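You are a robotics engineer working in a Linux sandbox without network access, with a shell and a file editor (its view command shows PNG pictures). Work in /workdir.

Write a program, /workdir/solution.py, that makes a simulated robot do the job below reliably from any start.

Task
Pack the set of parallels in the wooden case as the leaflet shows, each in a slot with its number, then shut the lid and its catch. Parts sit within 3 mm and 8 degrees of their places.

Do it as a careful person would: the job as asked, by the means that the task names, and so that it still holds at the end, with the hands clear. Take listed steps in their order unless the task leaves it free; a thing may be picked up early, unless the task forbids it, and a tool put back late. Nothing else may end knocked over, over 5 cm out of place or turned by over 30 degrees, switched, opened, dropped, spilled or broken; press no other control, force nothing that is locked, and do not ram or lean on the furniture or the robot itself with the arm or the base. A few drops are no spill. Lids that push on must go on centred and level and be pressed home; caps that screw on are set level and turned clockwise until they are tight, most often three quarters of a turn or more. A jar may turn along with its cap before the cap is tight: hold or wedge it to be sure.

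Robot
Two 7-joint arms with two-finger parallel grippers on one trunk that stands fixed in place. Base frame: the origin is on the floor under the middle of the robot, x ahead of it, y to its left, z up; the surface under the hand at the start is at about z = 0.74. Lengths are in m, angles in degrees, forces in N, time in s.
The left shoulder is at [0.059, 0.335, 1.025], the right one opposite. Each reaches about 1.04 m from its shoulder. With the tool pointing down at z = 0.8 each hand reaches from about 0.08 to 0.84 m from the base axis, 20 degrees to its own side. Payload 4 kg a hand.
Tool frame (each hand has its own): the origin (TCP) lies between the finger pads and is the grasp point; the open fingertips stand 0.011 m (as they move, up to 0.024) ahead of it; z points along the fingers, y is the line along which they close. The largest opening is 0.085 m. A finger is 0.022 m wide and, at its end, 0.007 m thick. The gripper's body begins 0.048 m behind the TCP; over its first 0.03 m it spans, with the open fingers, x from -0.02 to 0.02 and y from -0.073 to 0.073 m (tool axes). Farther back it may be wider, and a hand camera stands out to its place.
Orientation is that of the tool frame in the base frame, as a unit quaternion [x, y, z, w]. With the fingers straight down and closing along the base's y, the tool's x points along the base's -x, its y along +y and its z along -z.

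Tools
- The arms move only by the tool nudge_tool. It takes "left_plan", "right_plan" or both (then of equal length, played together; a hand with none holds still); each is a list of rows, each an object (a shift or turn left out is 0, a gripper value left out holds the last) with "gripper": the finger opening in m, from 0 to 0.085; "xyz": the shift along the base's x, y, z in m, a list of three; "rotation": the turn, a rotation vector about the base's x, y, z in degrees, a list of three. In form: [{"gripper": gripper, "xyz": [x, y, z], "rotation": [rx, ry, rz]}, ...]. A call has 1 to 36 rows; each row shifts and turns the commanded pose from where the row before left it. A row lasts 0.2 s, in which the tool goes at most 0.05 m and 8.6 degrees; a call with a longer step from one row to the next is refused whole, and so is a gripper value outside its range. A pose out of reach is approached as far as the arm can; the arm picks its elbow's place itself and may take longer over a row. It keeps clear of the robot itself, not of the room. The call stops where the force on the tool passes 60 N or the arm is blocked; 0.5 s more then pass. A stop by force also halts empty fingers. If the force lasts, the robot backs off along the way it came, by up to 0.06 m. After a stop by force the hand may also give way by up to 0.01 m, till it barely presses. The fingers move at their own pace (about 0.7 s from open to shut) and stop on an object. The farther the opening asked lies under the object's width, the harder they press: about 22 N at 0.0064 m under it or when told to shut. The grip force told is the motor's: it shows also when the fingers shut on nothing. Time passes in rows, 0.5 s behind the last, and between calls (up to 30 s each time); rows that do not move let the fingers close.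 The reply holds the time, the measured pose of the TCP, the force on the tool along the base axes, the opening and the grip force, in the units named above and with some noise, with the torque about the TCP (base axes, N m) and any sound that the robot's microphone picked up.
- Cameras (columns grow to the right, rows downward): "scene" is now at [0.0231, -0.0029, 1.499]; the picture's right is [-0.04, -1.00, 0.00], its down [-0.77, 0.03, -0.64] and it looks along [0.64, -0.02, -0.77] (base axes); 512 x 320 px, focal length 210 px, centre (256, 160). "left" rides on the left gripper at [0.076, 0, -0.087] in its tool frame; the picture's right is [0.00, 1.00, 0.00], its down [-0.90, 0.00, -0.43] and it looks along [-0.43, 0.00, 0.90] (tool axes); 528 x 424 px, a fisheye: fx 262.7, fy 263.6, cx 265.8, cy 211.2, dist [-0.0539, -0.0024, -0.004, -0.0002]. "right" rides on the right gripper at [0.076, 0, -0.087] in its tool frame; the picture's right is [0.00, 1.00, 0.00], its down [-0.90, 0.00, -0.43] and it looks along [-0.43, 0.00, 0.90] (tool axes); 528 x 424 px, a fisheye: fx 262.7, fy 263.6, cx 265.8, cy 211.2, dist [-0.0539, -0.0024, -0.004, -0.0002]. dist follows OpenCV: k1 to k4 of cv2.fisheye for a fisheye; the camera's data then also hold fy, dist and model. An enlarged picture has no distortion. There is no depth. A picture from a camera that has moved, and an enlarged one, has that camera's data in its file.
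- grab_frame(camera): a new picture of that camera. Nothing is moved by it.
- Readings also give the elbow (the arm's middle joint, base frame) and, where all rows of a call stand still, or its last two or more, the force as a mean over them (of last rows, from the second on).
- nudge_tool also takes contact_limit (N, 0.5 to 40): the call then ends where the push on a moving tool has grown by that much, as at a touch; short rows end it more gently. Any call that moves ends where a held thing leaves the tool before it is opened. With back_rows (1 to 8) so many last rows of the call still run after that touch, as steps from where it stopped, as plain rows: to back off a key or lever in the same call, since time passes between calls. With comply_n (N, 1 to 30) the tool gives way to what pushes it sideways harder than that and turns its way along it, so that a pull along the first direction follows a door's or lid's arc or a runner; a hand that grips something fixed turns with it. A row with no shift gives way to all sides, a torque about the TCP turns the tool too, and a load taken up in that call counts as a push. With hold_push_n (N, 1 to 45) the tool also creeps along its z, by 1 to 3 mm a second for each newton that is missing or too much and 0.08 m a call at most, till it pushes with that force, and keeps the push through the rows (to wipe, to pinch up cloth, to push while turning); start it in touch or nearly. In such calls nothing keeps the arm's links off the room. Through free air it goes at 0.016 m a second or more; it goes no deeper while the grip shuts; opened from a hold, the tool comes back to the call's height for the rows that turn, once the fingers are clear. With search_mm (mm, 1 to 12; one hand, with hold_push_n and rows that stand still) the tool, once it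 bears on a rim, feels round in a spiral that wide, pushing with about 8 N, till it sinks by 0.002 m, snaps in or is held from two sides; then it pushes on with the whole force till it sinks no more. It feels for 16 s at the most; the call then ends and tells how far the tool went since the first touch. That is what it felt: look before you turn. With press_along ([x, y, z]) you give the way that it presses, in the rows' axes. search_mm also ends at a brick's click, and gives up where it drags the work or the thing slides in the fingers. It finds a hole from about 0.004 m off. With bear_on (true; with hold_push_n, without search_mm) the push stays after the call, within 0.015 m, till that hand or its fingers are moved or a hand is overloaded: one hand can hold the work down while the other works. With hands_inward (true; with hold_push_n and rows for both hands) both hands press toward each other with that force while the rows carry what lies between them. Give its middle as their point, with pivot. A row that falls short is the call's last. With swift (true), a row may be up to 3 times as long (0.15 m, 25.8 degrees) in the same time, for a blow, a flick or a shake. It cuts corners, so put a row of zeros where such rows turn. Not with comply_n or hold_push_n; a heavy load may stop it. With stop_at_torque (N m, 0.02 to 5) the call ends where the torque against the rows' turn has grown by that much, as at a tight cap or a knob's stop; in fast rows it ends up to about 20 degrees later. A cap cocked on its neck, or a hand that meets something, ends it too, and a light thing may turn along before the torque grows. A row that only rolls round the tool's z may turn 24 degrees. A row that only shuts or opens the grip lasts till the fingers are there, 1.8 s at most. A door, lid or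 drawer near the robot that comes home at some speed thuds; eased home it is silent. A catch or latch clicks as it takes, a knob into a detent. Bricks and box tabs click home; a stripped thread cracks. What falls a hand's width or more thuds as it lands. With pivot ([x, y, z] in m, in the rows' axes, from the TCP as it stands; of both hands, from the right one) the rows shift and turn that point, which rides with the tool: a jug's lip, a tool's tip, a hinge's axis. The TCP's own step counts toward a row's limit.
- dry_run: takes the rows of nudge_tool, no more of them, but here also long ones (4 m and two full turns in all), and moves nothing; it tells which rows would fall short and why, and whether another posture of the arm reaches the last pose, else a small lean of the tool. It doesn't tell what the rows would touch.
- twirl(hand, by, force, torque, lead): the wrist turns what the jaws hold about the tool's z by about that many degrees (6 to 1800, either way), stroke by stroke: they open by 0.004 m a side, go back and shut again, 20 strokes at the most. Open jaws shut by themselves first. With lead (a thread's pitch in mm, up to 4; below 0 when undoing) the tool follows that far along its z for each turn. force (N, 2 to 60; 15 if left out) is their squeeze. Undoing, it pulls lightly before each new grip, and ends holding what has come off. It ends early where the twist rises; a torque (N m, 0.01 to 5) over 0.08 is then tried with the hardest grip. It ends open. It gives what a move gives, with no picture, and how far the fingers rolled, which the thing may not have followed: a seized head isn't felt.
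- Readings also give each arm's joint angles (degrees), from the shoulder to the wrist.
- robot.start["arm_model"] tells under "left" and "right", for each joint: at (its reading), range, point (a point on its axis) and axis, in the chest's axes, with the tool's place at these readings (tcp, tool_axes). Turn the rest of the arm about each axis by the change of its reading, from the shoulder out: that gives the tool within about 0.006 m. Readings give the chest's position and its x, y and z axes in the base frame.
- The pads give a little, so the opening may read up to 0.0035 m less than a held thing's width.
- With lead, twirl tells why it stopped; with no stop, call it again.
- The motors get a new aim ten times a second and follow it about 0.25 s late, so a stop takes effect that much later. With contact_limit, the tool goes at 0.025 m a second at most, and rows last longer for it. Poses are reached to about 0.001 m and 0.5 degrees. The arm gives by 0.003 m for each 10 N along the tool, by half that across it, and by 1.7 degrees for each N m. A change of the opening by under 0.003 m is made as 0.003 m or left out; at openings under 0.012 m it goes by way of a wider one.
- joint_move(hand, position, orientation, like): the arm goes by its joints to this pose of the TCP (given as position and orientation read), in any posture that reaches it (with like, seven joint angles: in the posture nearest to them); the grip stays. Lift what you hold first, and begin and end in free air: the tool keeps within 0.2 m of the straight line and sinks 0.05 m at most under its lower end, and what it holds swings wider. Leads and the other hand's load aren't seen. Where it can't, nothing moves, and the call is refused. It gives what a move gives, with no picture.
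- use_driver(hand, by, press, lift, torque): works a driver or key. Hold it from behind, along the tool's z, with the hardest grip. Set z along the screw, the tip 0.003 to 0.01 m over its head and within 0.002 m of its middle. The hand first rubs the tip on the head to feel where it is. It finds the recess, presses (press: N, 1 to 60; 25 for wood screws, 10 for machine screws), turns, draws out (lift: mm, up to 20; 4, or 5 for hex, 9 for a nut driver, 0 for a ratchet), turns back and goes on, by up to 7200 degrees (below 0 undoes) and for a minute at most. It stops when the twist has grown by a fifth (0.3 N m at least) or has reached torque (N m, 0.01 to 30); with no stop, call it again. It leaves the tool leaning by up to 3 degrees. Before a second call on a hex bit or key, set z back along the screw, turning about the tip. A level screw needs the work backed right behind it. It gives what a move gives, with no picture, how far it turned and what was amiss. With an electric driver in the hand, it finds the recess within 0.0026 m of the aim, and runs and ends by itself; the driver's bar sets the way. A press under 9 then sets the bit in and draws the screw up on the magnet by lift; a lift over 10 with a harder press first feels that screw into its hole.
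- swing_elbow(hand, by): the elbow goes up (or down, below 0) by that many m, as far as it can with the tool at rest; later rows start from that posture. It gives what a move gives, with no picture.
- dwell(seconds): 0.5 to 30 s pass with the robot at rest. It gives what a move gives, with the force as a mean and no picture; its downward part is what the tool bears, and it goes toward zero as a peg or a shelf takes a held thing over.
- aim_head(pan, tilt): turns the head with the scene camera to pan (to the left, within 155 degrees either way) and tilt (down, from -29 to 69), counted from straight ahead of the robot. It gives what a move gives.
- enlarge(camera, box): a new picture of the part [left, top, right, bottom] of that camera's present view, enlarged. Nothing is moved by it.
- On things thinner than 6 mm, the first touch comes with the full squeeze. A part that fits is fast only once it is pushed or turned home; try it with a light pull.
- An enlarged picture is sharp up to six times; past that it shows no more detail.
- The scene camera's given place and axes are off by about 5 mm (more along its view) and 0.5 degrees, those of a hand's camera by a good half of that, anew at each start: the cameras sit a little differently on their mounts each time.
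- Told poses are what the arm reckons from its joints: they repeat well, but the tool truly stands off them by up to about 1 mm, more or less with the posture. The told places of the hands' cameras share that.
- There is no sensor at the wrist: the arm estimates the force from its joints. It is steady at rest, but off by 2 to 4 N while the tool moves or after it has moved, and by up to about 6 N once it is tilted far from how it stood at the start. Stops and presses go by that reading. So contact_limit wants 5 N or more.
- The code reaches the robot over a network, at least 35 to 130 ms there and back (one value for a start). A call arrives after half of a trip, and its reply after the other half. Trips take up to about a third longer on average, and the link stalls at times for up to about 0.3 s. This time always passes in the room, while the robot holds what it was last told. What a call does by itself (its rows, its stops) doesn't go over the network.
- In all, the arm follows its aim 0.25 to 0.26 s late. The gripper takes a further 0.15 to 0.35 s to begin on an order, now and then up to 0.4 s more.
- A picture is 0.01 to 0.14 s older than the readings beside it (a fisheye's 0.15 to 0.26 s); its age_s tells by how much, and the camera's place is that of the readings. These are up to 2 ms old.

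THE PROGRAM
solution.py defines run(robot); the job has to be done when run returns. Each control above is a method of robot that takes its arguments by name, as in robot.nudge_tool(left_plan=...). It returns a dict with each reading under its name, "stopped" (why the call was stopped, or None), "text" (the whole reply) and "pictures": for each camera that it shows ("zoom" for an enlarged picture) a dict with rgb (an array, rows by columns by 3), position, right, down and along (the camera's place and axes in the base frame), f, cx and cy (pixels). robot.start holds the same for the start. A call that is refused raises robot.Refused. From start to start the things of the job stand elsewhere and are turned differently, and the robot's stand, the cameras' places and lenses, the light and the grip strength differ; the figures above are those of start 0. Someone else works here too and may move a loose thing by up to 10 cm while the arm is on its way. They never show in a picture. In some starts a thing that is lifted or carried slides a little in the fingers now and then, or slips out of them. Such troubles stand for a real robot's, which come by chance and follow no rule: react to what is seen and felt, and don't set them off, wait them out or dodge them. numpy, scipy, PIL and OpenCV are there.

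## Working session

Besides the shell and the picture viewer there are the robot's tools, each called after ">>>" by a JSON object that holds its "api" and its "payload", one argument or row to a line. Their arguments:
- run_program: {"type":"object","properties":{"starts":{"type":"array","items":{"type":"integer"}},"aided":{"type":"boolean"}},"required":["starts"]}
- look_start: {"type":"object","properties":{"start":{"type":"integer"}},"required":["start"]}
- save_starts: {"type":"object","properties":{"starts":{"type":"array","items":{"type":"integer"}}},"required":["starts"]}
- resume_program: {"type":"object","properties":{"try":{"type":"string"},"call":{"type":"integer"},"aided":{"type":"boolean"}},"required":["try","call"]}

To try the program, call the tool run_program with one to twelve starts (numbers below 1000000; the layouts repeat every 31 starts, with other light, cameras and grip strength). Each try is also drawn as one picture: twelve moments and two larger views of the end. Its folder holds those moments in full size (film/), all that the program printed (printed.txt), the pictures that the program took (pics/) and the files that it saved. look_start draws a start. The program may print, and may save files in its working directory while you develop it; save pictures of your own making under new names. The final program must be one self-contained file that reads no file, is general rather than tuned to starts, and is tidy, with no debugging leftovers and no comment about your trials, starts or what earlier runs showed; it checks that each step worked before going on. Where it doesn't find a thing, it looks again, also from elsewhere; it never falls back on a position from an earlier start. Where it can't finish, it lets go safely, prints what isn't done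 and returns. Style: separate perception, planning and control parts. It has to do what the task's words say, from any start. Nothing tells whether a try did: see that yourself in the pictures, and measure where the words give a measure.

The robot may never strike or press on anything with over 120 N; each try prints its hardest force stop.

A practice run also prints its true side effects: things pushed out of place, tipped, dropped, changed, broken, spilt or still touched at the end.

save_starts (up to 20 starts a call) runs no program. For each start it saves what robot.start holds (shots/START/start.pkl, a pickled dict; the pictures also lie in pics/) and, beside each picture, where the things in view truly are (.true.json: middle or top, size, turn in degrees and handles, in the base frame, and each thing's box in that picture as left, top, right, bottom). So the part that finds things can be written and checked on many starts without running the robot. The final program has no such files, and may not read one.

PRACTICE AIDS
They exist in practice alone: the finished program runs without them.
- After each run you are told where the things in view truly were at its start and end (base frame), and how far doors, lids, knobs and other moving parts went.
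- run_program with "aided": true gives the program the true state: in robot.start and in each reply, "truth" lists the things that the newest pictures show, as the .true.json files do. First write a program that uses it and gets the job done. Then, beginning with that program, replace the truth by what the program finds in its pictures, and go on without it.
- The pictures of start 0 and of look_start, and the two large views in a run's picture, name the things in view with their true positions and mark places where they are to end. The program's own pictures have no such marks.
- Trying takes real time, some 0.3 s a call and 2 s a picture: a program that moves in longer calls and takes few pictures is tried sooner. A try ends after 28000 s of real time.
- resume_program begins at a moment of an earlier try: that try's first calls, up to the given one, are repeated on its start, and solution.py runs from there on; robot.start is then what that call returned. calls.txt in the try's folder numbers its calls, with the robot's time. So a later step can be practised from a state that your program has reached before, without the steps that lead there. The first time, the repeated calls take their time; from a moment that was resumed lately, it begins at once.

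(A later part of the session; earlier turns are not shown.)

```bash
cd /workdir; cat src/10_see.py
```

```text
# ======================================================================================
# Perception
# ======================================================================================
def hues(rgb):
    """How red and how blue colours are against their green."""
    rgb = np.log(np.asarray(rgb, np.float32) + 12)
    return rgb[..., [0, 2]] - rgb[..., 1:2]


def bench_tint(rgb):
    """The hue of the green bench top in a camera; all other hues are told from it."""
    hue = hues(cv2.blur(rgb, (3, 3))).reshape(-1, 2)
    tint = np.median(hue[(hue[:, 0] < -0.15) & (hue[:, 1] < 0)], axis=0)
    for _ in range(3):
        tint = np.median(hue[np.linalg.norm(hue - tint, axis=1) < 0.07], axis=0)
    return tint


class View:
    """One picture with its camera, which sits off its told place by the frame `mount`."""

    def __init__(self, picture, mount=None, tint=None, fingers=()):
        self.rgb = picture['rgb']
        axes = np.array([picture['right'], picture['down'], picture['along']]).T
        self.told = Frame(np.array(picture['position']), Rotation.from_matrix(axes).as_matrix())
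        self.camera = self.told if mount is None else self.told @ mount
        self.focal = np.array([picture['f'], picture.get('fy', picture['f'])])
        self.centre = np.array([picture['cx'], picture['cy']]) - 0.5
        self.lens = picture['dist'] if picture.get('model') == 'fisheye' else None
        self.tint, self.fingers = tint, list(fingers)

    def pixels(self, seen):
        """The pixels of points given in the camera's frame."""
        if self.lens is None:
            return self.centre + self.focal * seen[..., :2] / np.maximum(seen[..., 2:], 1e-4)
        off = np.linalg.norm(seen[..., :2], axis=-1, keepdims=True) + 1e-9
        angle = np.minimum(np.arctan2(off, seen[..., 2:]), 1.4)
        bent = angle * np.polyval(np.r_[self.lens[::-1], 1.0], angle ** 2)
        return self.centre + self.focal * bent * seen[..., :2] / off

    def project(self, points):
        return self.pixels(self.camera.local(points))

    def at_height(self, points, z):
        """Where the sight lines to the points pass at a height."""
        sight = points - self.camera.p
        return self.camera.p + sight * (z - self.camera.p[2]) / sight[..., 2:]

    def shows(self, points, screens=(), border=2):
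        """Whether points lie in the picture, hidden neither by the fingers nor by the screens."""
        pixels, size = self.project(points), np.array(self.rgb.shape[1::-1])
        shown = np.all((pixels > border) & (pixels < size - 1 - border), axis=-1)
        for box in self.fingers + list(screens):
            shown &= ~box.hides(self.camera.p, points)
        return shown

    def sample(self, image, points):
        """An image of this view at a two-dimensional array of points; zero outside it."""
        return cv2.remap(image, self.project(points).astype(np.float32), None, cv2.INTER_LINEAR)

    def colours(self, points):
        return self.sample(self.rgb.astype(np.float32), points)

    @cached_property
    def nearest_hues(self):
        rgb = cv2.GaussianBlur(self.rgb.astype(np.float32), (0, 0), 1.0)
        misses = np.linalg.norm(hues(rgb)[:, :, None] - self.tint - list(HUES.values()), axis=-1)
        return np.where(rgb.max(axis=-1) > 35, misses.argmin(axis=-1), -1)

    def mask(self, colours):
        """An image that is 1 where the picture has one of the named colours."""
        return np.float32(np.isin(self.nearest_hues, [list(HUES).index(name) for name in colours]))

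    @cached_property
    def slopes(self):
        """The products xx, xy and yy of how the colours change along x and y of the picture."""
        rgb = cv2.GaussianBlur(np.log(self.rgb.astype(np.float32) + 25), (0, 0), 1.1)
        y, x = np.gradient(rgb, axis=(0, 1))
        return np.dstack([(a * b).mean(axis=-1) for a, b in ((x, x), (x, y), (y, y))])

    def edges(self, points, along):
        """How clearly, from 0 to 1, an edge runs through the points in the given directions."""
        u, v = np.moveaxis(unit(self.project(points + MM * along) - self.project(points) + 1e-9), -1, 0)
        xx, xy, yy = np.moveaxis(self.sample(self.slopes, points), -1, 0)
        astray = np.clip(u * u * xx + 2 * u * v * xy + v * v * yy, 0, xx + yy)
        slope = np.maximum(np.sqrt(xx + yy - astray) - np.sqrt(astray), 0)
        return slope / (slope + 0.06)

    @cached_property
    def lines(self):
        """The long straight lines in an enlarged picture, each as the rays to its two ends."""
        finder, rgb = cv2.createLineSegmentDetector(cv2.LSD_REFINE_STD, 0.6), self.rgb.astype(np.float32)
        images = [90 * (brightness(rgb) - 2.7), 100 * (hues(cv2.blur(rgb, (3, 3)))[..., 0] + 1)]
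        found = [finder.detect(np.clip(image, 0, 255).astype(np.uint8))[0] for image in images]
        ends = np.vstack([np.zeros((0, 1, 4))] + [f for f in found if f is not None]).reshape(-1, 2, 2)
        ends = ends[np.argsort(-np.linalg.norm(ends[:, 0] - ends[:, 1], axis=1))[:110]]
        return np.dstack([(ends - self.centre) / self.focal, np.ones(ends.shape[:2])]) @ self.camera.R.T


class Patch:
    """A rectangle in a frame's xy plane, as a grid on which pictures are laid flat."""

    def __init__(self, frame, half, step):
        self.frame, self.step = frame, step
        self.count = np.round(np.array(half) / step).astype(int)
        x, y = np.meshgrid(*[np.arange(-n, n + 1) * step for n in self.count])
        self.xy = np.stack([x, y], axis=-1)
        self.points = frame(np.stack([x, y, 0 * x], axis=-1))

    def point(self, column, row):
        return self.frame(np.r_[(np.array([column, row]) - self.count) * self.step, 0.0])


def brightness(rgb):
    return np.log(rgb.mean(axis=-1) + 12.0).astype(np.float32)


def peak(scores):
    """The height of a score map's peak, and its column and row to a fraction of a cell."""
    row, column = np.unravel_index(np.argmax(scores), scores.shape)
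    place = []
    for line, k in ((scores[row], column), (scores[:, column], row)):
        inner = 0 < k < len(line) - 1
        bend = 2 * line[k] - line[k - 1] - line[k + 1] if inner else 0.0
        place.append(k + (0.5 * (line[k + 1] - line[k - 1]) / bend if bend > 0 else 0.0))
    return scores[row, column], place


def spread(mask, cells):
    return cv2.dilate(mask.astype(np.uint8), np.ones((2 * cells + 1,) * 2, np.uint8)) > 0


# ---- fitting outlines -----------------------------------------------------------------
# An outline is an array of [point, direction of the edge there], in a thing's own frame.
def trace(lines, count):
    """The outline along some straight lines, each given by its two ends."""
    start, end = np.array(lines, float).swapaxes(0, 1)
    along = unit(end - start)
    points = np.linspace(start + MM * along, end - MM * along, count, axis=1)
    return np.stack(np.broadcast_arrays(points, along[:, None]), axis=2).reshape(-1, 2, 3)


def sides(corners):
    return list(zip(corners, np.roll(corners, 1, axis=0)))


def rectangle(x, y):
    return np.array([[x, y, 0], [-x, y, 0], [-x, -y, 0], [x, -y, 0]])


def climb(score, size):
    """The best of a few numbers between -3 and 3, by differential evolution from zero."""
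    random = np.random.default_rng(0)
    xs = np.clip(random.normal(0, 1.3, (1500, size)), -3, 3) * (random.random((1500, size)) < 0.6)
    scores = score(xs)
    for step in 0.4 * 0.78 ** np.arange(18):
        best = np.argsort(-scores)[:40]
        a, b, c = xs[random.choice(best, (3, 350))]
        young = np.where(random.random(a.shape) < 0.7, a, b) + random.random((350, 1)) ** 2 * (b - c)
        young = np.clip(young + random.normal(0, step, a.shape) * (random.random(a.shape) < 0.5), -3, 3)
        xs, scores = np.vstack([xs[best], young]), np.r_[scores[best], score(young)]
    return xs[np.argmax(scores)]


def fit_outline(views, outlines, frame, freedom, screens=()):
    """The frame near the given one that lays the outlines on the pictures' edges.

    `freedom` says how far it is likely off: three shifts and three turns in its own axes.
    Also returned is how clearly each point of the outlines then shows.
    """
    outlines = [o[view.shows(frame(o[:, 0]), screens)] for view, o in zip(views, outlines)]
    if min(len(o) for o in outlines) < 8:
        return frame, np.zeros(1)

    def support(xs):
        origins = frame(xs[:, None, :3] * freedom[:3])
        axes = (frame.R @ turn(xs[:, 3:] * freedom[3:])).transpose(0, 2, 1)
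        return np.hstack([view.edges(origins + o[:, 0] @ axes, o[:, 1] @ axes)
                          for view, o in zip(views, outlines)])

    x = climb(lambda xs: support(xs).mean(axis=1) - 0.015 * np.log1p(xs ** 2).sum(axis=1), 6)
    fitted = frame @ Frame(x[:3] * freedom[:3], turn(x[3:] * freedom[3:]))
    log(fit=(outlines, fitted, support(x[None])[0]))
    return fitted, support(x[None])[0]


def leeway(x, y, z, roll, pitch, yaw):
    """A freedom for a fit, from millimetres and degrees."""
    return np.array([x * MM, y * MM, z * MM, roll * DEG, pitch * DEG, yaw * DEG])


# ---- the case -------------------------------------------------------------------------
def case_patterns(step):
    """The open case from above: the shades of its insert, and where it is of wood."""
    fine = Patch(Frame(np.zeros(3)), (CASE_HALF + 10 * MM) // step * step, step / 4)
    x, y = np.abs(fine.xy[..., 0]), fine.xy[..., 1]
    shade = np.ones(x.shape, np.float32)
    for slot_y in SLOT_Y.values():
        shade[(np.abs(x - SLOT_X) < 24 * MM) & (np.abs(y - slot_y + 8.3 * MM) < 2.8 * MM)] = 0.8
        shade[(np.abs(x - SLOT_X) < SLOT_LENGTH / 2) & (np.abs(y - slot_y) < SLOT_WIDTH / 2)] = 0
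    shade[(x < POCKET_SIZE[0] / 2) & (np.abs(y - POCKET_Y) < POCKET_SIZE[1] / 2)] = 0
    shade[np.hypot(x, y - HOLE_Y) < HOLE_RADIUS] = 0
    wood = (x < CASE_HALF[0]) & (y > -CASE_HALF[1]) & (np.abs(fine.xy) > INSERT_HALF).any(axis=-1)
    return [cv2.GaussianBlur(np.float32(pattern), (0, 0), 2.5)[::4, ::4] for pattern in (shade, wood)]


def match_case(view, around, half, yaws, step):
    """The best place for the open case near a frame, and how well it fits (up to 1)."""
    shade, wood = case_patterns(step)
    inner = (slice(int(20 * MM / step), -int(20 * MM / step)),) * 2
    patch = Patch(around, (half, half), step)
    rgb = view.colours(patch.points)
    light, warmth = brightness(rgb), np.log((rgb[..., 0] + 12) / (rgb[..., 2] + 12))
    flat = np.dstack([np.clip(light - cv2.GaussianBlur(light, (0, 0), 20 * MM / step), -0.6, 0.3),
                      np.clip(warmth - view.tint[0] + view.tint[1], 0.4, 0.8)]).astype(np.float32)
    noise = np.random.default_rng(0).normal(0, 0.01, flat.shape).astype(np.float32)
    middle, best = tuple(patch.count.astype(float)), (-1.0, None)
    for yaw in yaws:
        turned = noise + cv2.warpAffine(flat, cv2.getRotationMatrix2D(middle, yaw / DEG, 1),
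                                        light.shape, borderValue=(0.0, 0.4))
        score, place = peak(cv2.matchTemplate(turned[inner][..., 0], shade[inner], cv2.TM_CCOEFF_NORMED)
                            + cv2.matchTemplate(turned[..., 1], wood, cv2.TM_CCOEFF_NORMED))
        if score / 2 > best[0]:
            shift = (np.array(place) + np.array(wood.shape[::-1]) // 2 - patch.count) * step
            best = score / 2, around @ Frame.level(0, 0, 0, yaw) @ Frame(np.r_[shift, 0.0])
    return best


def find_case(view):
    """The open case anywhere on the bench, or None."""
    bench = Frame.level(0.65, 0.0, INSERT_Z)
    _, rough = match_case(view, bench, 0.47, np.arange(0, 360, 3) * DEG, 3 * MM)
    yaws = [side + k * DEG for side in (0, np.pi) for k in range(-3, 4)]
    score, case = match_case(view, rough, 0.2, yaws, 1.5 * MM)
    return case if score > 0.4 else None


def case_outline():
    """The printed triangles, with two points on each side, and the border of the insert."""
    width, height = ARROW_SIZE
    arrow = np.array([[-width / 2, -height / 3, 0], [width / 2, -height / 3, 0], [0, 2 * height / 3, 0]])
    return np.vstack([trace(sides(place + arrow), 5).reshape(3, 5, 2, 3)[:, 1::2].reshape(-1, 2, 3)
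                      for place in ARROWS] + [trace(sides(rectangle(*INSERT_HALF)), 20)])


def refine_case(view, case, near, screens, calibrated=True):
    """The case's frame to a few tenths of a millimetre around a point of it, or None."""
    about = Frame(case.local(near) * [1, 1, 0])
    outline = case_outline() - [about.p, np.zeros(3)]
    level = Frame(np.r_[case.p[:2], INSERT_Z], case.R)
    freedom = leeway(2, 2, 0.4, 0, 0, 0.6) if calibrated else leeway(2, 2, 3, 0.3, 0.3, 0.6)
    fitted, support = fit_outline([view], [outline], level @ about, freedom, screens)
    return fitted @ about.inverse() if np.sum(support > 0.3) >= max(20, 0.75 * len(support)) else None


def refine_shut_case(view, case):
    """The case's frame by the top of its shut lid, or None if the lid is not seen to be shut."""
    outline = trace(sides(rectangle(*CASE_HALF) + LID_DEPTH * UP), 30)
    fitted, support = fit_outline([view], [outline], case, leeway(3, 3, 0.5, 0, 0, 1))
    log('  shut', show(case.inverse() @ fitted), len(support), np.mean(support > 0.3))
    return fitted if np.sum(support > 0.3) >= max(30, 0.7 * len(support)) else None


def find_arrows(view, case, search):
    """Which of the insert's printed triangles show near their places, and at which pixels."""
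    step, (width, height) = 0.2 * MM, ARROW_SIZE
    fine = Patch(Frame(np.zeros(3)), (4.6 * MM, 4.8 * MM), step / 4)
    rise = fine.xy[..., 1] / height + 1 / 3 + 0.1
    inside = (rise > 0) & (np.abs(fine.xy[..., 0]) < width / 2 * (1 - rise))
    pattern = cv2.GaussianBlur(np.float32(~inside), (0, 0), 6)[::4, ::4]
    mask = np.float32(spread(inside, 16) & (rise < 0.95))[::4, ::4]
    lift = np.array([0.0, 0.1 * height, 0.0])
    found, pixels = [], []
    for k in np.flatnonzero(view.shows(case(ARROWS), border=12)):
        patch = Patch(case @ Frame(ARROWS[k] + lift), fine.count * fine.step + search, step)
        flat = view.colours(patch.points).mean(axis=-1)
        scores = cv2.matchTemplate(flat, pattern, cv2.TM_CCOEFF_NORMED, mask=mask)
        score, place = peak(np.nan_to_num(scores, nan=0.0, posinf=0.0, neginf=0.0))
        if score > 0.82 and 0 < min(place) and max(place) < len(scores) - 1:
            middle = patch.point(*(place + np.array(pattern.shape[::-1]) // 2))
            found.append(k)
            pixels.append(view.project(middle - case.R @ lift))
    return np.array(found, int), np.array(pixels).reshape(-1, 2)


def fit_mount(views, cases):
    """How a hand's camera sits off its told place, from views of the case at several turns."""
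    arrows = [find_arrows(view, case, 1.5 * MM) for view, case in zip(views, cases)]
    doubt = np.concatenate([[3 * MM] * 3, [0.3 * DEG] * 3, [0.1] * 3,
                            np.tile([0.5 * MM] * 3 + [0.08 * DEG] * 3, len(views))])

    def frames(x):
        x = x * doubt
        case = Frame.level(*cases[0].p[:2] + x[6:8], INSERT_Z, cases[0].yaw + x[8])
        strays = [Frame(stray[:3], turn(stray[3:])) for stray in x[9:].reshape(-1, 6)]
        return Frame(x[:3], turn(x[3:6])), case, strays

    def misses(x):
        mount, case, strays = frames(x)
        seen = [view.pixels((view.told @ stray @ mount).local(case(ARROWS[found]))) - pixels
                for view, stray, (found, pixels) in zip(views, strays, arrows)]
        return np.r_[np.concatenate(seen).ravel() / 0.3, x]

    return frames(least_squares(misses, np.zeros(len(doubt))).x)[:2]
```

```bash
cd /workdir; cat src/20_plan.py; cat dev/lib.py dev/vv.py dev/log.py dev/build.sh
```

```text
# ======================================================================================
# Planning
# ======================================================================================
# A pose is [x, y, z, yaw, lean x, lean y]: the TCP, the way the camera stands out from an
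# upright tool, and the way and angle by which the fingers then swing out of the vertical.
FINGERS_DOWN = np.diag([1.0, -1.0, -1.0])
CLEARANCE, TRUNK_ROOM = 20 * MM, 0.15


def pose_axes(poses):
    poses = np.atleast_2d(poses)
    zero = np.zeros(len(poses))
    lean = turn(np.c_[poses[:, 5], -poses[:, 4], zero])
    return lean @ turn(np.c_[zero, zero, poses[:, 3]]) @ FINGERS_DOWN


def pose_frame(pose):
    return Frame(np.array(pose[:3]), pose_axes(pose)[0])


def frame_pose(frame, near_yaw):
    along = frame.R[:, 2]
    lean = along[:2] / np.sinc(np.arccos(np.clip(-along[2], -1, 1)) / np.pi)
    yaw = azimuth(turn([-lean[1], lean[0], 0.0]) @ frame.R[:, 0])
    return np.r_[frame.p, near_yaw + wrap(yaw - near_yaw), lean]


def pose_distance(a, b):
    d = np.asarray(b) - a
    return (np.linalg.norm(d[..., :3], axis=-1) + 0.06 * np.abs(d[..., 3])
            + 0.15 * np.linalg.norm(d[..., 4:], axis=-1))


def between(a, b, step=0.012):
    return np.linspace(a, b, int(pose_distance(a, b) / step) + 2)


def lid_boxes(case, angle):
    """The hollow lid and, last, the hasp that stands out from its front."""
    lid, x, y, z = lid_frame(case, angle), CASE_HALF[0], -LID_LENGTH, LID_DEPTH
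    spans = [([-x, y, z - LID_WALL], [x, 0, z]), ([-x, y, 0], [x, y + LID_WALL, z]),
             ([-x, -LID_WALL, 0], [x, 0, z]), ([-x, y, 0], [LID_WALL - x, 0, z]),
             ([x - LID_WALL, y, 0], [x, 0, z]),
             ([-HASP_WIDTH / 2, y - HASP_LENGTH - 3 * MM, 8 * MM], [HASP_WIDTH / 2, y, 30 * MM])]
    return [Box.spanning(lid, low, high) for low, high in spans]


def hand_balls(opening, width=np.inf):
    """The gripper, its camera and the wrist as balls [x, y, z, radius] in the tool's frame.

    With a width, the pads are also taken as they stand when shut on something that wide.
    """
    g, tip = opening / 2 / MM, tip_reach(opening) / MM
    balls = []
    for s in (-1, 1):
        for x, y in itertools.product((-7.5, 0, 7.5), {g, min(g, width / 2 / MM)}):
            balls += [[x, s * (y + 3.5), tip - z, 3.5] for z in (3.5, 12, 22, 33)]
        balls += [[0, s * (g + 6), tip - z, 8] for z in (13, 23, 33)]
        knuckle = np.array([50 + 0.25 * g, -71 - 0.3 * g])
        for t in np.linspace(0, 1, 6):
            y, z = (1 - t) * np.array([g + 10, tip - 48]) + t * knuckle
            balls += [[x, s * y, z, 12] for x in (-6, 6)]
        balls += [[x, s * (8 + 0.4 * g), -45, 10] for x in (-10, 10)]
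        balls += [[50, s * y, -160, 22] for y in (10, 30)]
    balls += [[0, 0, -z, 41] for z in (90, 115, 135)]
    balls += [[0, 0, -z, 48] for z in (170, 200, 230, 260, 290, 315)]
    balls += [[84, 0, -100, 21], [60, 0, -118, 14]]
    return np.array(balls) * MM


def ways_out(tools, distances):
    """Shifts that draw each tool off what it has between its fingers, as steeply as can be."""
    across = np.array([tool.R[:, 1] for tool in tools])
    return unit(UP + 1e-9 - across * across[:, 2:])[:, None] * np.array(distances)[:, None]


class Reach:
    """Where one arm can put its tool, with the elbow held up, and what it would touch there."""

    def __init__(self, shoulder):
        self.shoulder = np.array(shoulder)

    def outward(self, point):
        return azimuth(np.asarray(point)[..., :3] - self.shoulder)

    def pose(self, frame):
        return frame_pose(frame, self.outward(frame.p))

    def joints(self, poses, axes):
        wrist = poses[:, :3] - WRIST_TO_TCP * axes[:, :, 2]
        span = np.linalg.norm(wrist - self.shoulder, axis=1, keepdims=True)
        along = (wrist - self.shoulder) / span
        foot = np.minimum((UPPER_ARM ** 2 - FOREARM ** 2 + span ** 2) / (2 * span), UPPER_ARM)
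        rise = np.sqrt(UPPER_ARM ** 2 - foot ** 2)
        return self.shoulder + foot * along + rise * unit(UP - along * along[:, 2:]), wrist

    def slack(self, poses):
        """The least room to a joint's end; 1 is ample, and below 0 is too near."""
        poses = np.atleast_2d(poses)
        axes = pose_axes(poses)
        elbow, wrist = self.joints(poses, axes)
        forearm = unit(wrist - elbow)
        x, y, z = np.einsum('ni,nij->jn', forearm, axes)
        bend, roll = np.arccos(np.clip(z, -1, 1)), np.arctan2(y, x)
        planes = unit(np.cross(forearm, [self.shoulder - elbow, axes[:, :, 2]]) + 1e-9)
        twist = np.arccos(np.clip(np.sum(planes[0] * planes[1], axis=1), -1, 1))
        span = np.linalg.norm(wrist - self.shoulder, axis=1)
        wound = np.abs(poses[:, 3] - self.outward(wrist))
        return np.min([(0.724 - span) / 0.03, (span - 0.28) / 0.03,
                       (np.linalg.norm(wrist[:, :2], axis=1) - TRUNK_ROOM) / 0.03,
                       (112 * DEG - bend) / (10 * DEG), (bend - 15 * DEG) / (10 * DEG),
                       (125 * DEG - twist) / (20 * DEG), (160 * DEG - np.abs(roll)) / (20 * DEG),
                       (170 * DEG - wound) / (20 * DEG)], axis=0)

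    def clearance(self, poses, balls, boxes):
        """The least distance of the hand's balls, and of the arm, from the boxes (to 40 mm)."""
        poses = np.atleast_2d(poses)
        axes = pose_axes(poses)
        elbow, wrist = self.joints(poses, axes)
        share = np.linspace(0, 1, 7)[:, None]
        hand = poses[:, None, :3] + balls[:, :3] @ axes.transpose(0, 2, 1)
        arm = np.concatenate([elbow[:, None] + share * (end - elbow)[:, None]
                              for end in (wrist, self.shoulder)], axis=1)
        least = np.full(len(poses), 40 * MM)
        for points, radii in ((hand, balls[:, 3]), (arm, np.full(arm.shape[1], 55 * MM))):
            middles = points.mean(axis=0)
            sizes = np.linalg.norm(points - middles, axis=-1).max(axis=0) + radii
            for box in boxes:
                near = box.distance(middles) < sizes + 40 * MM
                if near.any():
                    gaps = box.distance(points[:, near]) - radii[near]
                    least = np.minimum(least, gaps.min(axis=1))
        return least

    def boxes(self, tool, opening):
        """The arm with its tool at a frame, as boxes for the other arm to keep clear of."""
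        (elbow,), (wrist,) = self.joints(tool.p[None], tool.R[None])
        spans = np.array([[[-42, -72, -135], [42, 72, -80]], [[40, -22, -132], [106, 22, -78]],
                          [[-48, -52, -360], [73, 52, -135]]]) * MM
        limbs = [Box(frame_along((elbow + end) / 2, unit(end - elbow)),
                     np.array([np.linalg.norm(end - elbow) / 2, 0, 0]) + 55 * MM)
                 for end in (wrist, self.shoulder)]
        return finger_boxes(tool, opening) + [Box.spanning(tool, *span) for span in spans] + limbs

    def leaned(self, poses):
        """The poses, leaned away from the shoulder by as little more as the arm needs."""
        out = np.c_[0 * poses[:, :4], unit(poses[:, :2] - self.shoulder[:2])]
        tries = poses + np.arange(0, 50, 5)[:, None, None] * DEG * out
        slack = self.slack(tries.reshape(-1, 6)).reshape(tries.shape[:2])
        return tries[np.minimum(slack, 0.4).argmax(axis=0), np.arange(len(poses))]


def lowest_clear(reach, poses, heights, balls, boxes):
    """The poses, each at the first of some heights at which it is clear and within reach."""
    found = []
    for height in heights:
        poses[:, 2] = TABLE_Z + height
        tries = reach.leaned(poses)
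        usable = reach.slack(tries) > 0
        for first in range(0, len(tries), 40):
            usable[first:first + 40] &= reach.clearance(tries[first:first + 40], balls, boxes) > CLEARANCE + 3 * MM
        found.extend(tries[usable])
        poses = poses[~usable]
        if usable.all():
            break
    return found


def cheapest_way(nodes, cost, is_free):
    """The way from the first node to the second, or None; steps are checked only as needed."""
    lengths = pose_distance(nodes[:, None], nodes)
    near = lengths <= np.sort(lengths, axis=1)[:, :45][:, -1:]
    pairs = np.argwhere(near | near.T)
    graph = csr_array((cost(*nodes[pairs.T]) + 0.01, tuple(pairs.T)))
    for _ in range(400):
        onward, path = dijkstra(graph, indices=1, return_predecessors=True)[1], [0]
        while path[-1] > 1 or len(path) == 1:
            path.append(onward[path[-1]])
        if path[-1] != 1:
            return None
        blocked = [(b, a) for a, b in zip(path, path[1:]) if not is_free(tuple(nodes[a]), tuple(nodes[b]))]
        if not blocked:
            return list(nodes[path])
        graph[tuple(np.transpose(blocked))] = np.inf
    return None


def find_route(reach, start, goal, balls, boxes, hazard=None, gates=None):
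    """Poses that lead from start to goal clear of the boxes, by a roadmap.

    A way's cost is its length, weighted by the hazard at its points if that is given.
    The gates are poses worth trying in narrow places.
    """
    ends = np.array([start, goal])
    room = np.minimum(reach.clearance(ends, balls, boxes) - 1.5 * MM, CLEARANCE)
    slack = np.minimum(reach.slack(ends) - 0.15, 0.0)

    @cache
    def is_free(a, b):
        poses = between(a, b)
        near = pose_distance(ends[:, None], poses[None])
        needed = np.minimum((room[:, None] + 0.12 * near).min(axis=0), CLEARANCE)
        least = np.minimum((slack[:, None] + 1.5 * near).min(axis=0), 0.0)
        return np.all(reach.slack(poses) >= least) and np.all(reach.clearance(poses, balls, boxes) >= needed)

    def cost(a, b):
        weights = 1.0 if hazard is None else 1 + hazard(np.linspace(a, b, 9)[1::2, ..., :3]).mean(axis=0)
        return pose_distance(a, b) * weights

    def shortened(way):
        if len(way) < 2:
            return []
        sums = np.cumsum(cost(np.array(way[:-1]), np.array(way[1:])))
        k = next((k for k in range(len(way) - 1, 1, -1)
                  if cost(way[0], way[k]) < 1.1 * sums[k - 1] and is_free(tuple(way[0]), tuple(way[k]))), 1)
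        return [way[k]] + shortened(way[k:])

    if is_free(tuple(start), tuple(goal)) and (hazard is None or pose_distance(start, goal) < 0.12):
        return [goal]
    backs = -pose_axes(ends)[:, :, 2]
    exits = [end + np.r_[length * way, 0, 0, 0] for length in (0.015, 0.035, 0.07, 0.14, 0.25)
             for end, way in zip([*ends, *ends], [UP, UP, *unit(backs + 0.01)])]
    exits += list(reach.leaned(np.array(exits) * [1, 1, 1, 1, 0, 0]))
    nodes = [start, goal] + [pose for pose, free in zip(exits, reach.clearance(exits, balls, boxes)) if free > min(room)]
    lowest, random = (balls[:, 2] + balls[:, 3]).max() + CLEARANCE, np.random.default_rng(1)
    low = [] if hazard is None else [(400, 0.1, (5, 20, 35, 60, 130, 240))]
    if gates is not None:
        nodes += lowest_clear(reach, gates, lowest + np.array([5, 20, 35, 60]) * MM, balls, boxes)
    for count, spread, heights in low + [(50, 0.1, (100, 180, 260)), (80, 0.15, (240, 320)), (150, 0.2, (60, 190, 330))] * 2:
        poses = start + random.uniform(-0.1, 1.1, (count, 1)).clip(0, 1) * (goal - start)
        poses[:, [0, 1, 3]] += random.normal(0, spread, (count, 3)) * [1.3, 0.6, 4]
        poses[:, 4:] *= random.uniform(-0.5, 1.5, (count, 1)).clip(0, 1)
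        nodes += lowest_clear(reach, poses[np.lexsort((poses[:, 0], poses[:, 1] // 0.1))],
                              lowest + np.array(heights) * MM, balls, boxes)
        way = cheapest_way(np.array(nodes), cost, is_free)
        if way:
            return shortened(way)
    raise Trouble('no clear way for the arm')


def eyes_over(point, height):
    """Places for a camera about straight over a point, each with a cost."""
    return eyes_around(point, height, [np.zeros(3)]) + [
        (eye, cost + 0.08) for eye, cost in eyes_around(point, height, slant=0.25)]


def eyes_around(point, height, sides=None, slant=0.42):
    """Places for a camera that looks down on a point at a slant from some sides."""
    sides = [heading(a * DEG) for a in range(0, 360, 60)] if sides is None else sides
    return [(point + more * height * (UP + slant * side), 0.4 * (more - 1))
            for side in sides for more in (1, 1.3, 1.7)]


def vantages(reach, now, points, eyes, balls, boxes, screens, yaws=None):
    """Poses from which the hand's camera looks down on the points, the handiest first."""
    out = reach.outward(points.mean(axis=0))
    yaws = out + np.arange(-150, 151, 30) * DEG if yaws is None else yaws
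    marks = np.vstack([points, points.mean(axis=0) + 0.3 * (points - points.mean(axis=0))])
    hidden = [np.any([box.hides(eye, marks) for box in screens], axis=0) for eye, _ in eyes]
    eyes = [(eye, cost + lost.mean()) for (eye, cost), lost in zip(eyes, hidden) if lost[len(points):].mean() < 0.55]
    table = [np.r_[eye, out + wrap(yaw - out), lean * DEG * heading(out)[:2], cost + 0.003 * lean]
             for (eye, cost), yaw, lean in itertools.product(eyes, yaws, range(0, 41, 10))]
    if not table:
        return
    poses, costs = np.array(table)[:, :6], np.array(table)[:, 6]
    axes = pose_axes(poses)
    rays = unit((points[None] - poses[:, None, :3]) @ (axes @ CAMERA_AXES))
    shown = np.mean((rays[..., 2] > np.cos(52 * DEG)) & (np.abs(rays[..., 1] + 0.24) < 0.42), axis=1)
    poses[:, :3] -= axes @ CAMERA_PLACE
    costs = costs + 0.3 * pose_distance(now, poses) + 0.5 * (1 - shown)
    usable = np.flatnonzero((reach.slack(poses) > 0.2) & (shown > 0.6))
    for k in usable[np.argsort(costs[usable])]:
        if reach.clearance(poses[k], balls, boxes)[0] > CLEARANCE:
            yield poses[k]


import sys,json,glob,pickle,cv2,numpy as np
np.set_printoptions(precision=4,suppress=True,linewidth=200)
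for f in sorted(glob.glob('/workdir/src/*.py')): exec(compile(open(f).read(),f,'exec'))
def pic(path):
    path=path[:-4] if path.endswith('.png') else path
    d=json.load(open(path+'.json')); d={k:(np.array(v) if isinstance(v,list) else v) for k,v in d.items()}
    d['rgb']=cv2.imread(path+'.png')[:,:,::-1].copy(); return d
def draw_box(im,view,box,col=(0,0,255),s=1):
    c=np.array(list(itertools.product(*[(-h,h) for h in box.half])))
    for i in range(8):
        for j in range(i):
            if (c[i]!=c[j]).sum()==1:
                u=(view.project(box.frame(np.linspace(c[i],c[j],12)))+0.5)*s-0.5
                cv2.polylines(im,[(u*16).astype(np.int32)],False,col,1,cv2.LINE_AA,4)
def bgr(view,s=1): return cv2.resize(view.rgb[:,:,::-1].copy(),None,fx=s,fy=s,interpolation=cv2.INTER_CUBIC)
def log(*a,**k):
    if 'fit' in k: globals()['DEBUG']=k['fit']
def show(frame):
    return None if frame is None else np.r_[frame.p / MM, Rotation.from_matrix(frame.R).as_rotvec(degrees=True)].round(2).tolist()
def pngs(run): return [f for f in sorted(glob.glob(f'/workdir/runs/{run}/pics/*.png'),key=lambda f:int(f.split('/')[-1].split('_')[0])) if not f.split('/')[-1].startswith('000')]
def vload(run,n):
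    """view number n of a run as the program had it: (view, tool)"""
    meta,hand,tool,mount,tint,*more=pickle.load(open(f'/workdir/runs/{run}/v{n:03d}.pkl','rb')); tool=Frame(*tool)
    axes=np.array([meta['right'],meta['down'],meta['along']]).T@CAMERA_AXES.T
    p={**meta,'rgb':cv2.imread(pngs(run)[n-1])[:,:,::-1].copy(),'position':tool.p+axes@CAMERA_PLACE}
    v=View(p,Frame(*mount),tint,finger_boxes(tool,more[0] if more else 0.085)); v.bench=v.load=None
    if more and more[1]:
        d=more[1]; racks=[Frame(*r) for r in d['racks']]
        v.bench=Bench(Box(Frame(d['top'][0]),d['top'][1]),racks,[Box(Frame(p,R),h) for p,R,h in d.get('leaflets',[])],Frame(*d['case']),[Part(KINDS[k],Frame(p,R),s) for k,p,R,s in d['parts']],d['lid'])
    if more and more[2]: v.load=Part(KINDS[more[2][0]],Frame(*more[2][1:]))
    return v,tool
KINDS={k.name:k for k in (STONE,BOTTLE,*PARALLELS.values())}
def draw_fit(im,view,s=1,k=0):
    outlines,frame,sup=DEBUG; o=outlines[k]; sup=sup[sum(len(x) for x in outlines[:k]):]
    for p,v in zip(view.project(frame(o[:,0])),sup): cv2.circle(im,tuple((((p+.5)*s-.5)*16).astype(int)),24,(0,int(255*min(1,v*2)),int(255*max(0,1-v*2))),-1,cv2.LINE_AA,4)
# vv.py ncol size run:n run:n ... : montage of numbered views of several runs into pics/a.png
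import sys,glob,subprocess
def P(run): return [f for f in sorted(glob.glob(f'/workdir/runs/{run}/pics/*.png'),key=lambda f:int(f.split('/')[-1].split('_')[0])) if not f.split('/')[-1].startswith('000')]
F=[]
for a in sys.argv[3:]:
    r,ns=a.split(':'); r=r.replace('_','_start')
    F+=[P(r)[int(n)-1 if int(n)>0 else int(n)] for n in ns.split(',')]
subprocess.run(['python3','/workdir/dev/mont.py','/workdir/pics/a.png',sys.argv[1],sys.argv[2]]+F)

import pickle, time
np.set_printoptions(precision=4, suppress=True, linewidth=200, legacy='1.25')
LOG = {'file': open('log.txt', 'w', buffering=1), 'n': -2, 'time': 0.0}


def show(frame):
    if frame is None: return None
    return np.r_[frame.p / MM, Rotation.from_matrix(frame.R).as_rotvec(degrees=True)].round(1).tolist()


def log(*words, picture=None, arm=None, reply=None, plan=None, job=None, **_):
    if job is not None: LOG['job'] = job
    if plan is not None and LOG.get('plans'): words = ('plan', plan)
    if reply is not None:
        LOG['time'] = reply['time_s']
        heard = [l for l in reply['text'].split('\n') if 'heard' in l]
        stop = reply['stopped'] and 'changed by as much' not in reply['stopped']
        if stop or heard or 'out of reach' in reply['text']:
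            words = ('!!', arm.hand, reply['stopped'], heard, 'out of reach' in reply['text'] and 'OUT OF REACH', arm.read('joint angles'))
    if picture is not None:
        LOG['n'] += 1
        meta = {k: v for k, v in picture.items() if k != 'rgb'}
        job = LOG.get('job'); b = job and job.bench
        state = b and dict(case=(b.case.p, b.case.R), top=(b.top.frame.p, b.top.half), racks=[(r.p, r.R) for r in b.racks], lid=b.lid, leaflets=[(l.frame.p, l.frame.R, l.half) for l in b.leaflets],
                           parts=[(p.kind.name, p.frame.p, p.frame.R, p.seat) for p in b.parts])
        load = arm.load and (arm.load.kind.name, arm.load.frame.p, arm.load.frame.R)
        if LOG['n'] > 0:
            pickle.dump((meta, arm.hand, (arm.tool.p, arm.tool.R), (arm.mount.p, arm.mount.R), arm.tint, arm.opening, state, load), open(f'v{LOG["n"]:03d}.pkl', 'wb'))
    if words:
        print(f'{LOG["time"]:6.1f} v{LOG["n"]:03d}', *words, file=LOG['file'])
#!/bin/bash
# build.sh [extra files...]: joins src/*.py (+ extras) into solution.py
cd /workdir; cat src/*.py "$@" > solution.py; python3 -m py_compile solution.py && wc -l solution.py
python3 dev/names.py
```

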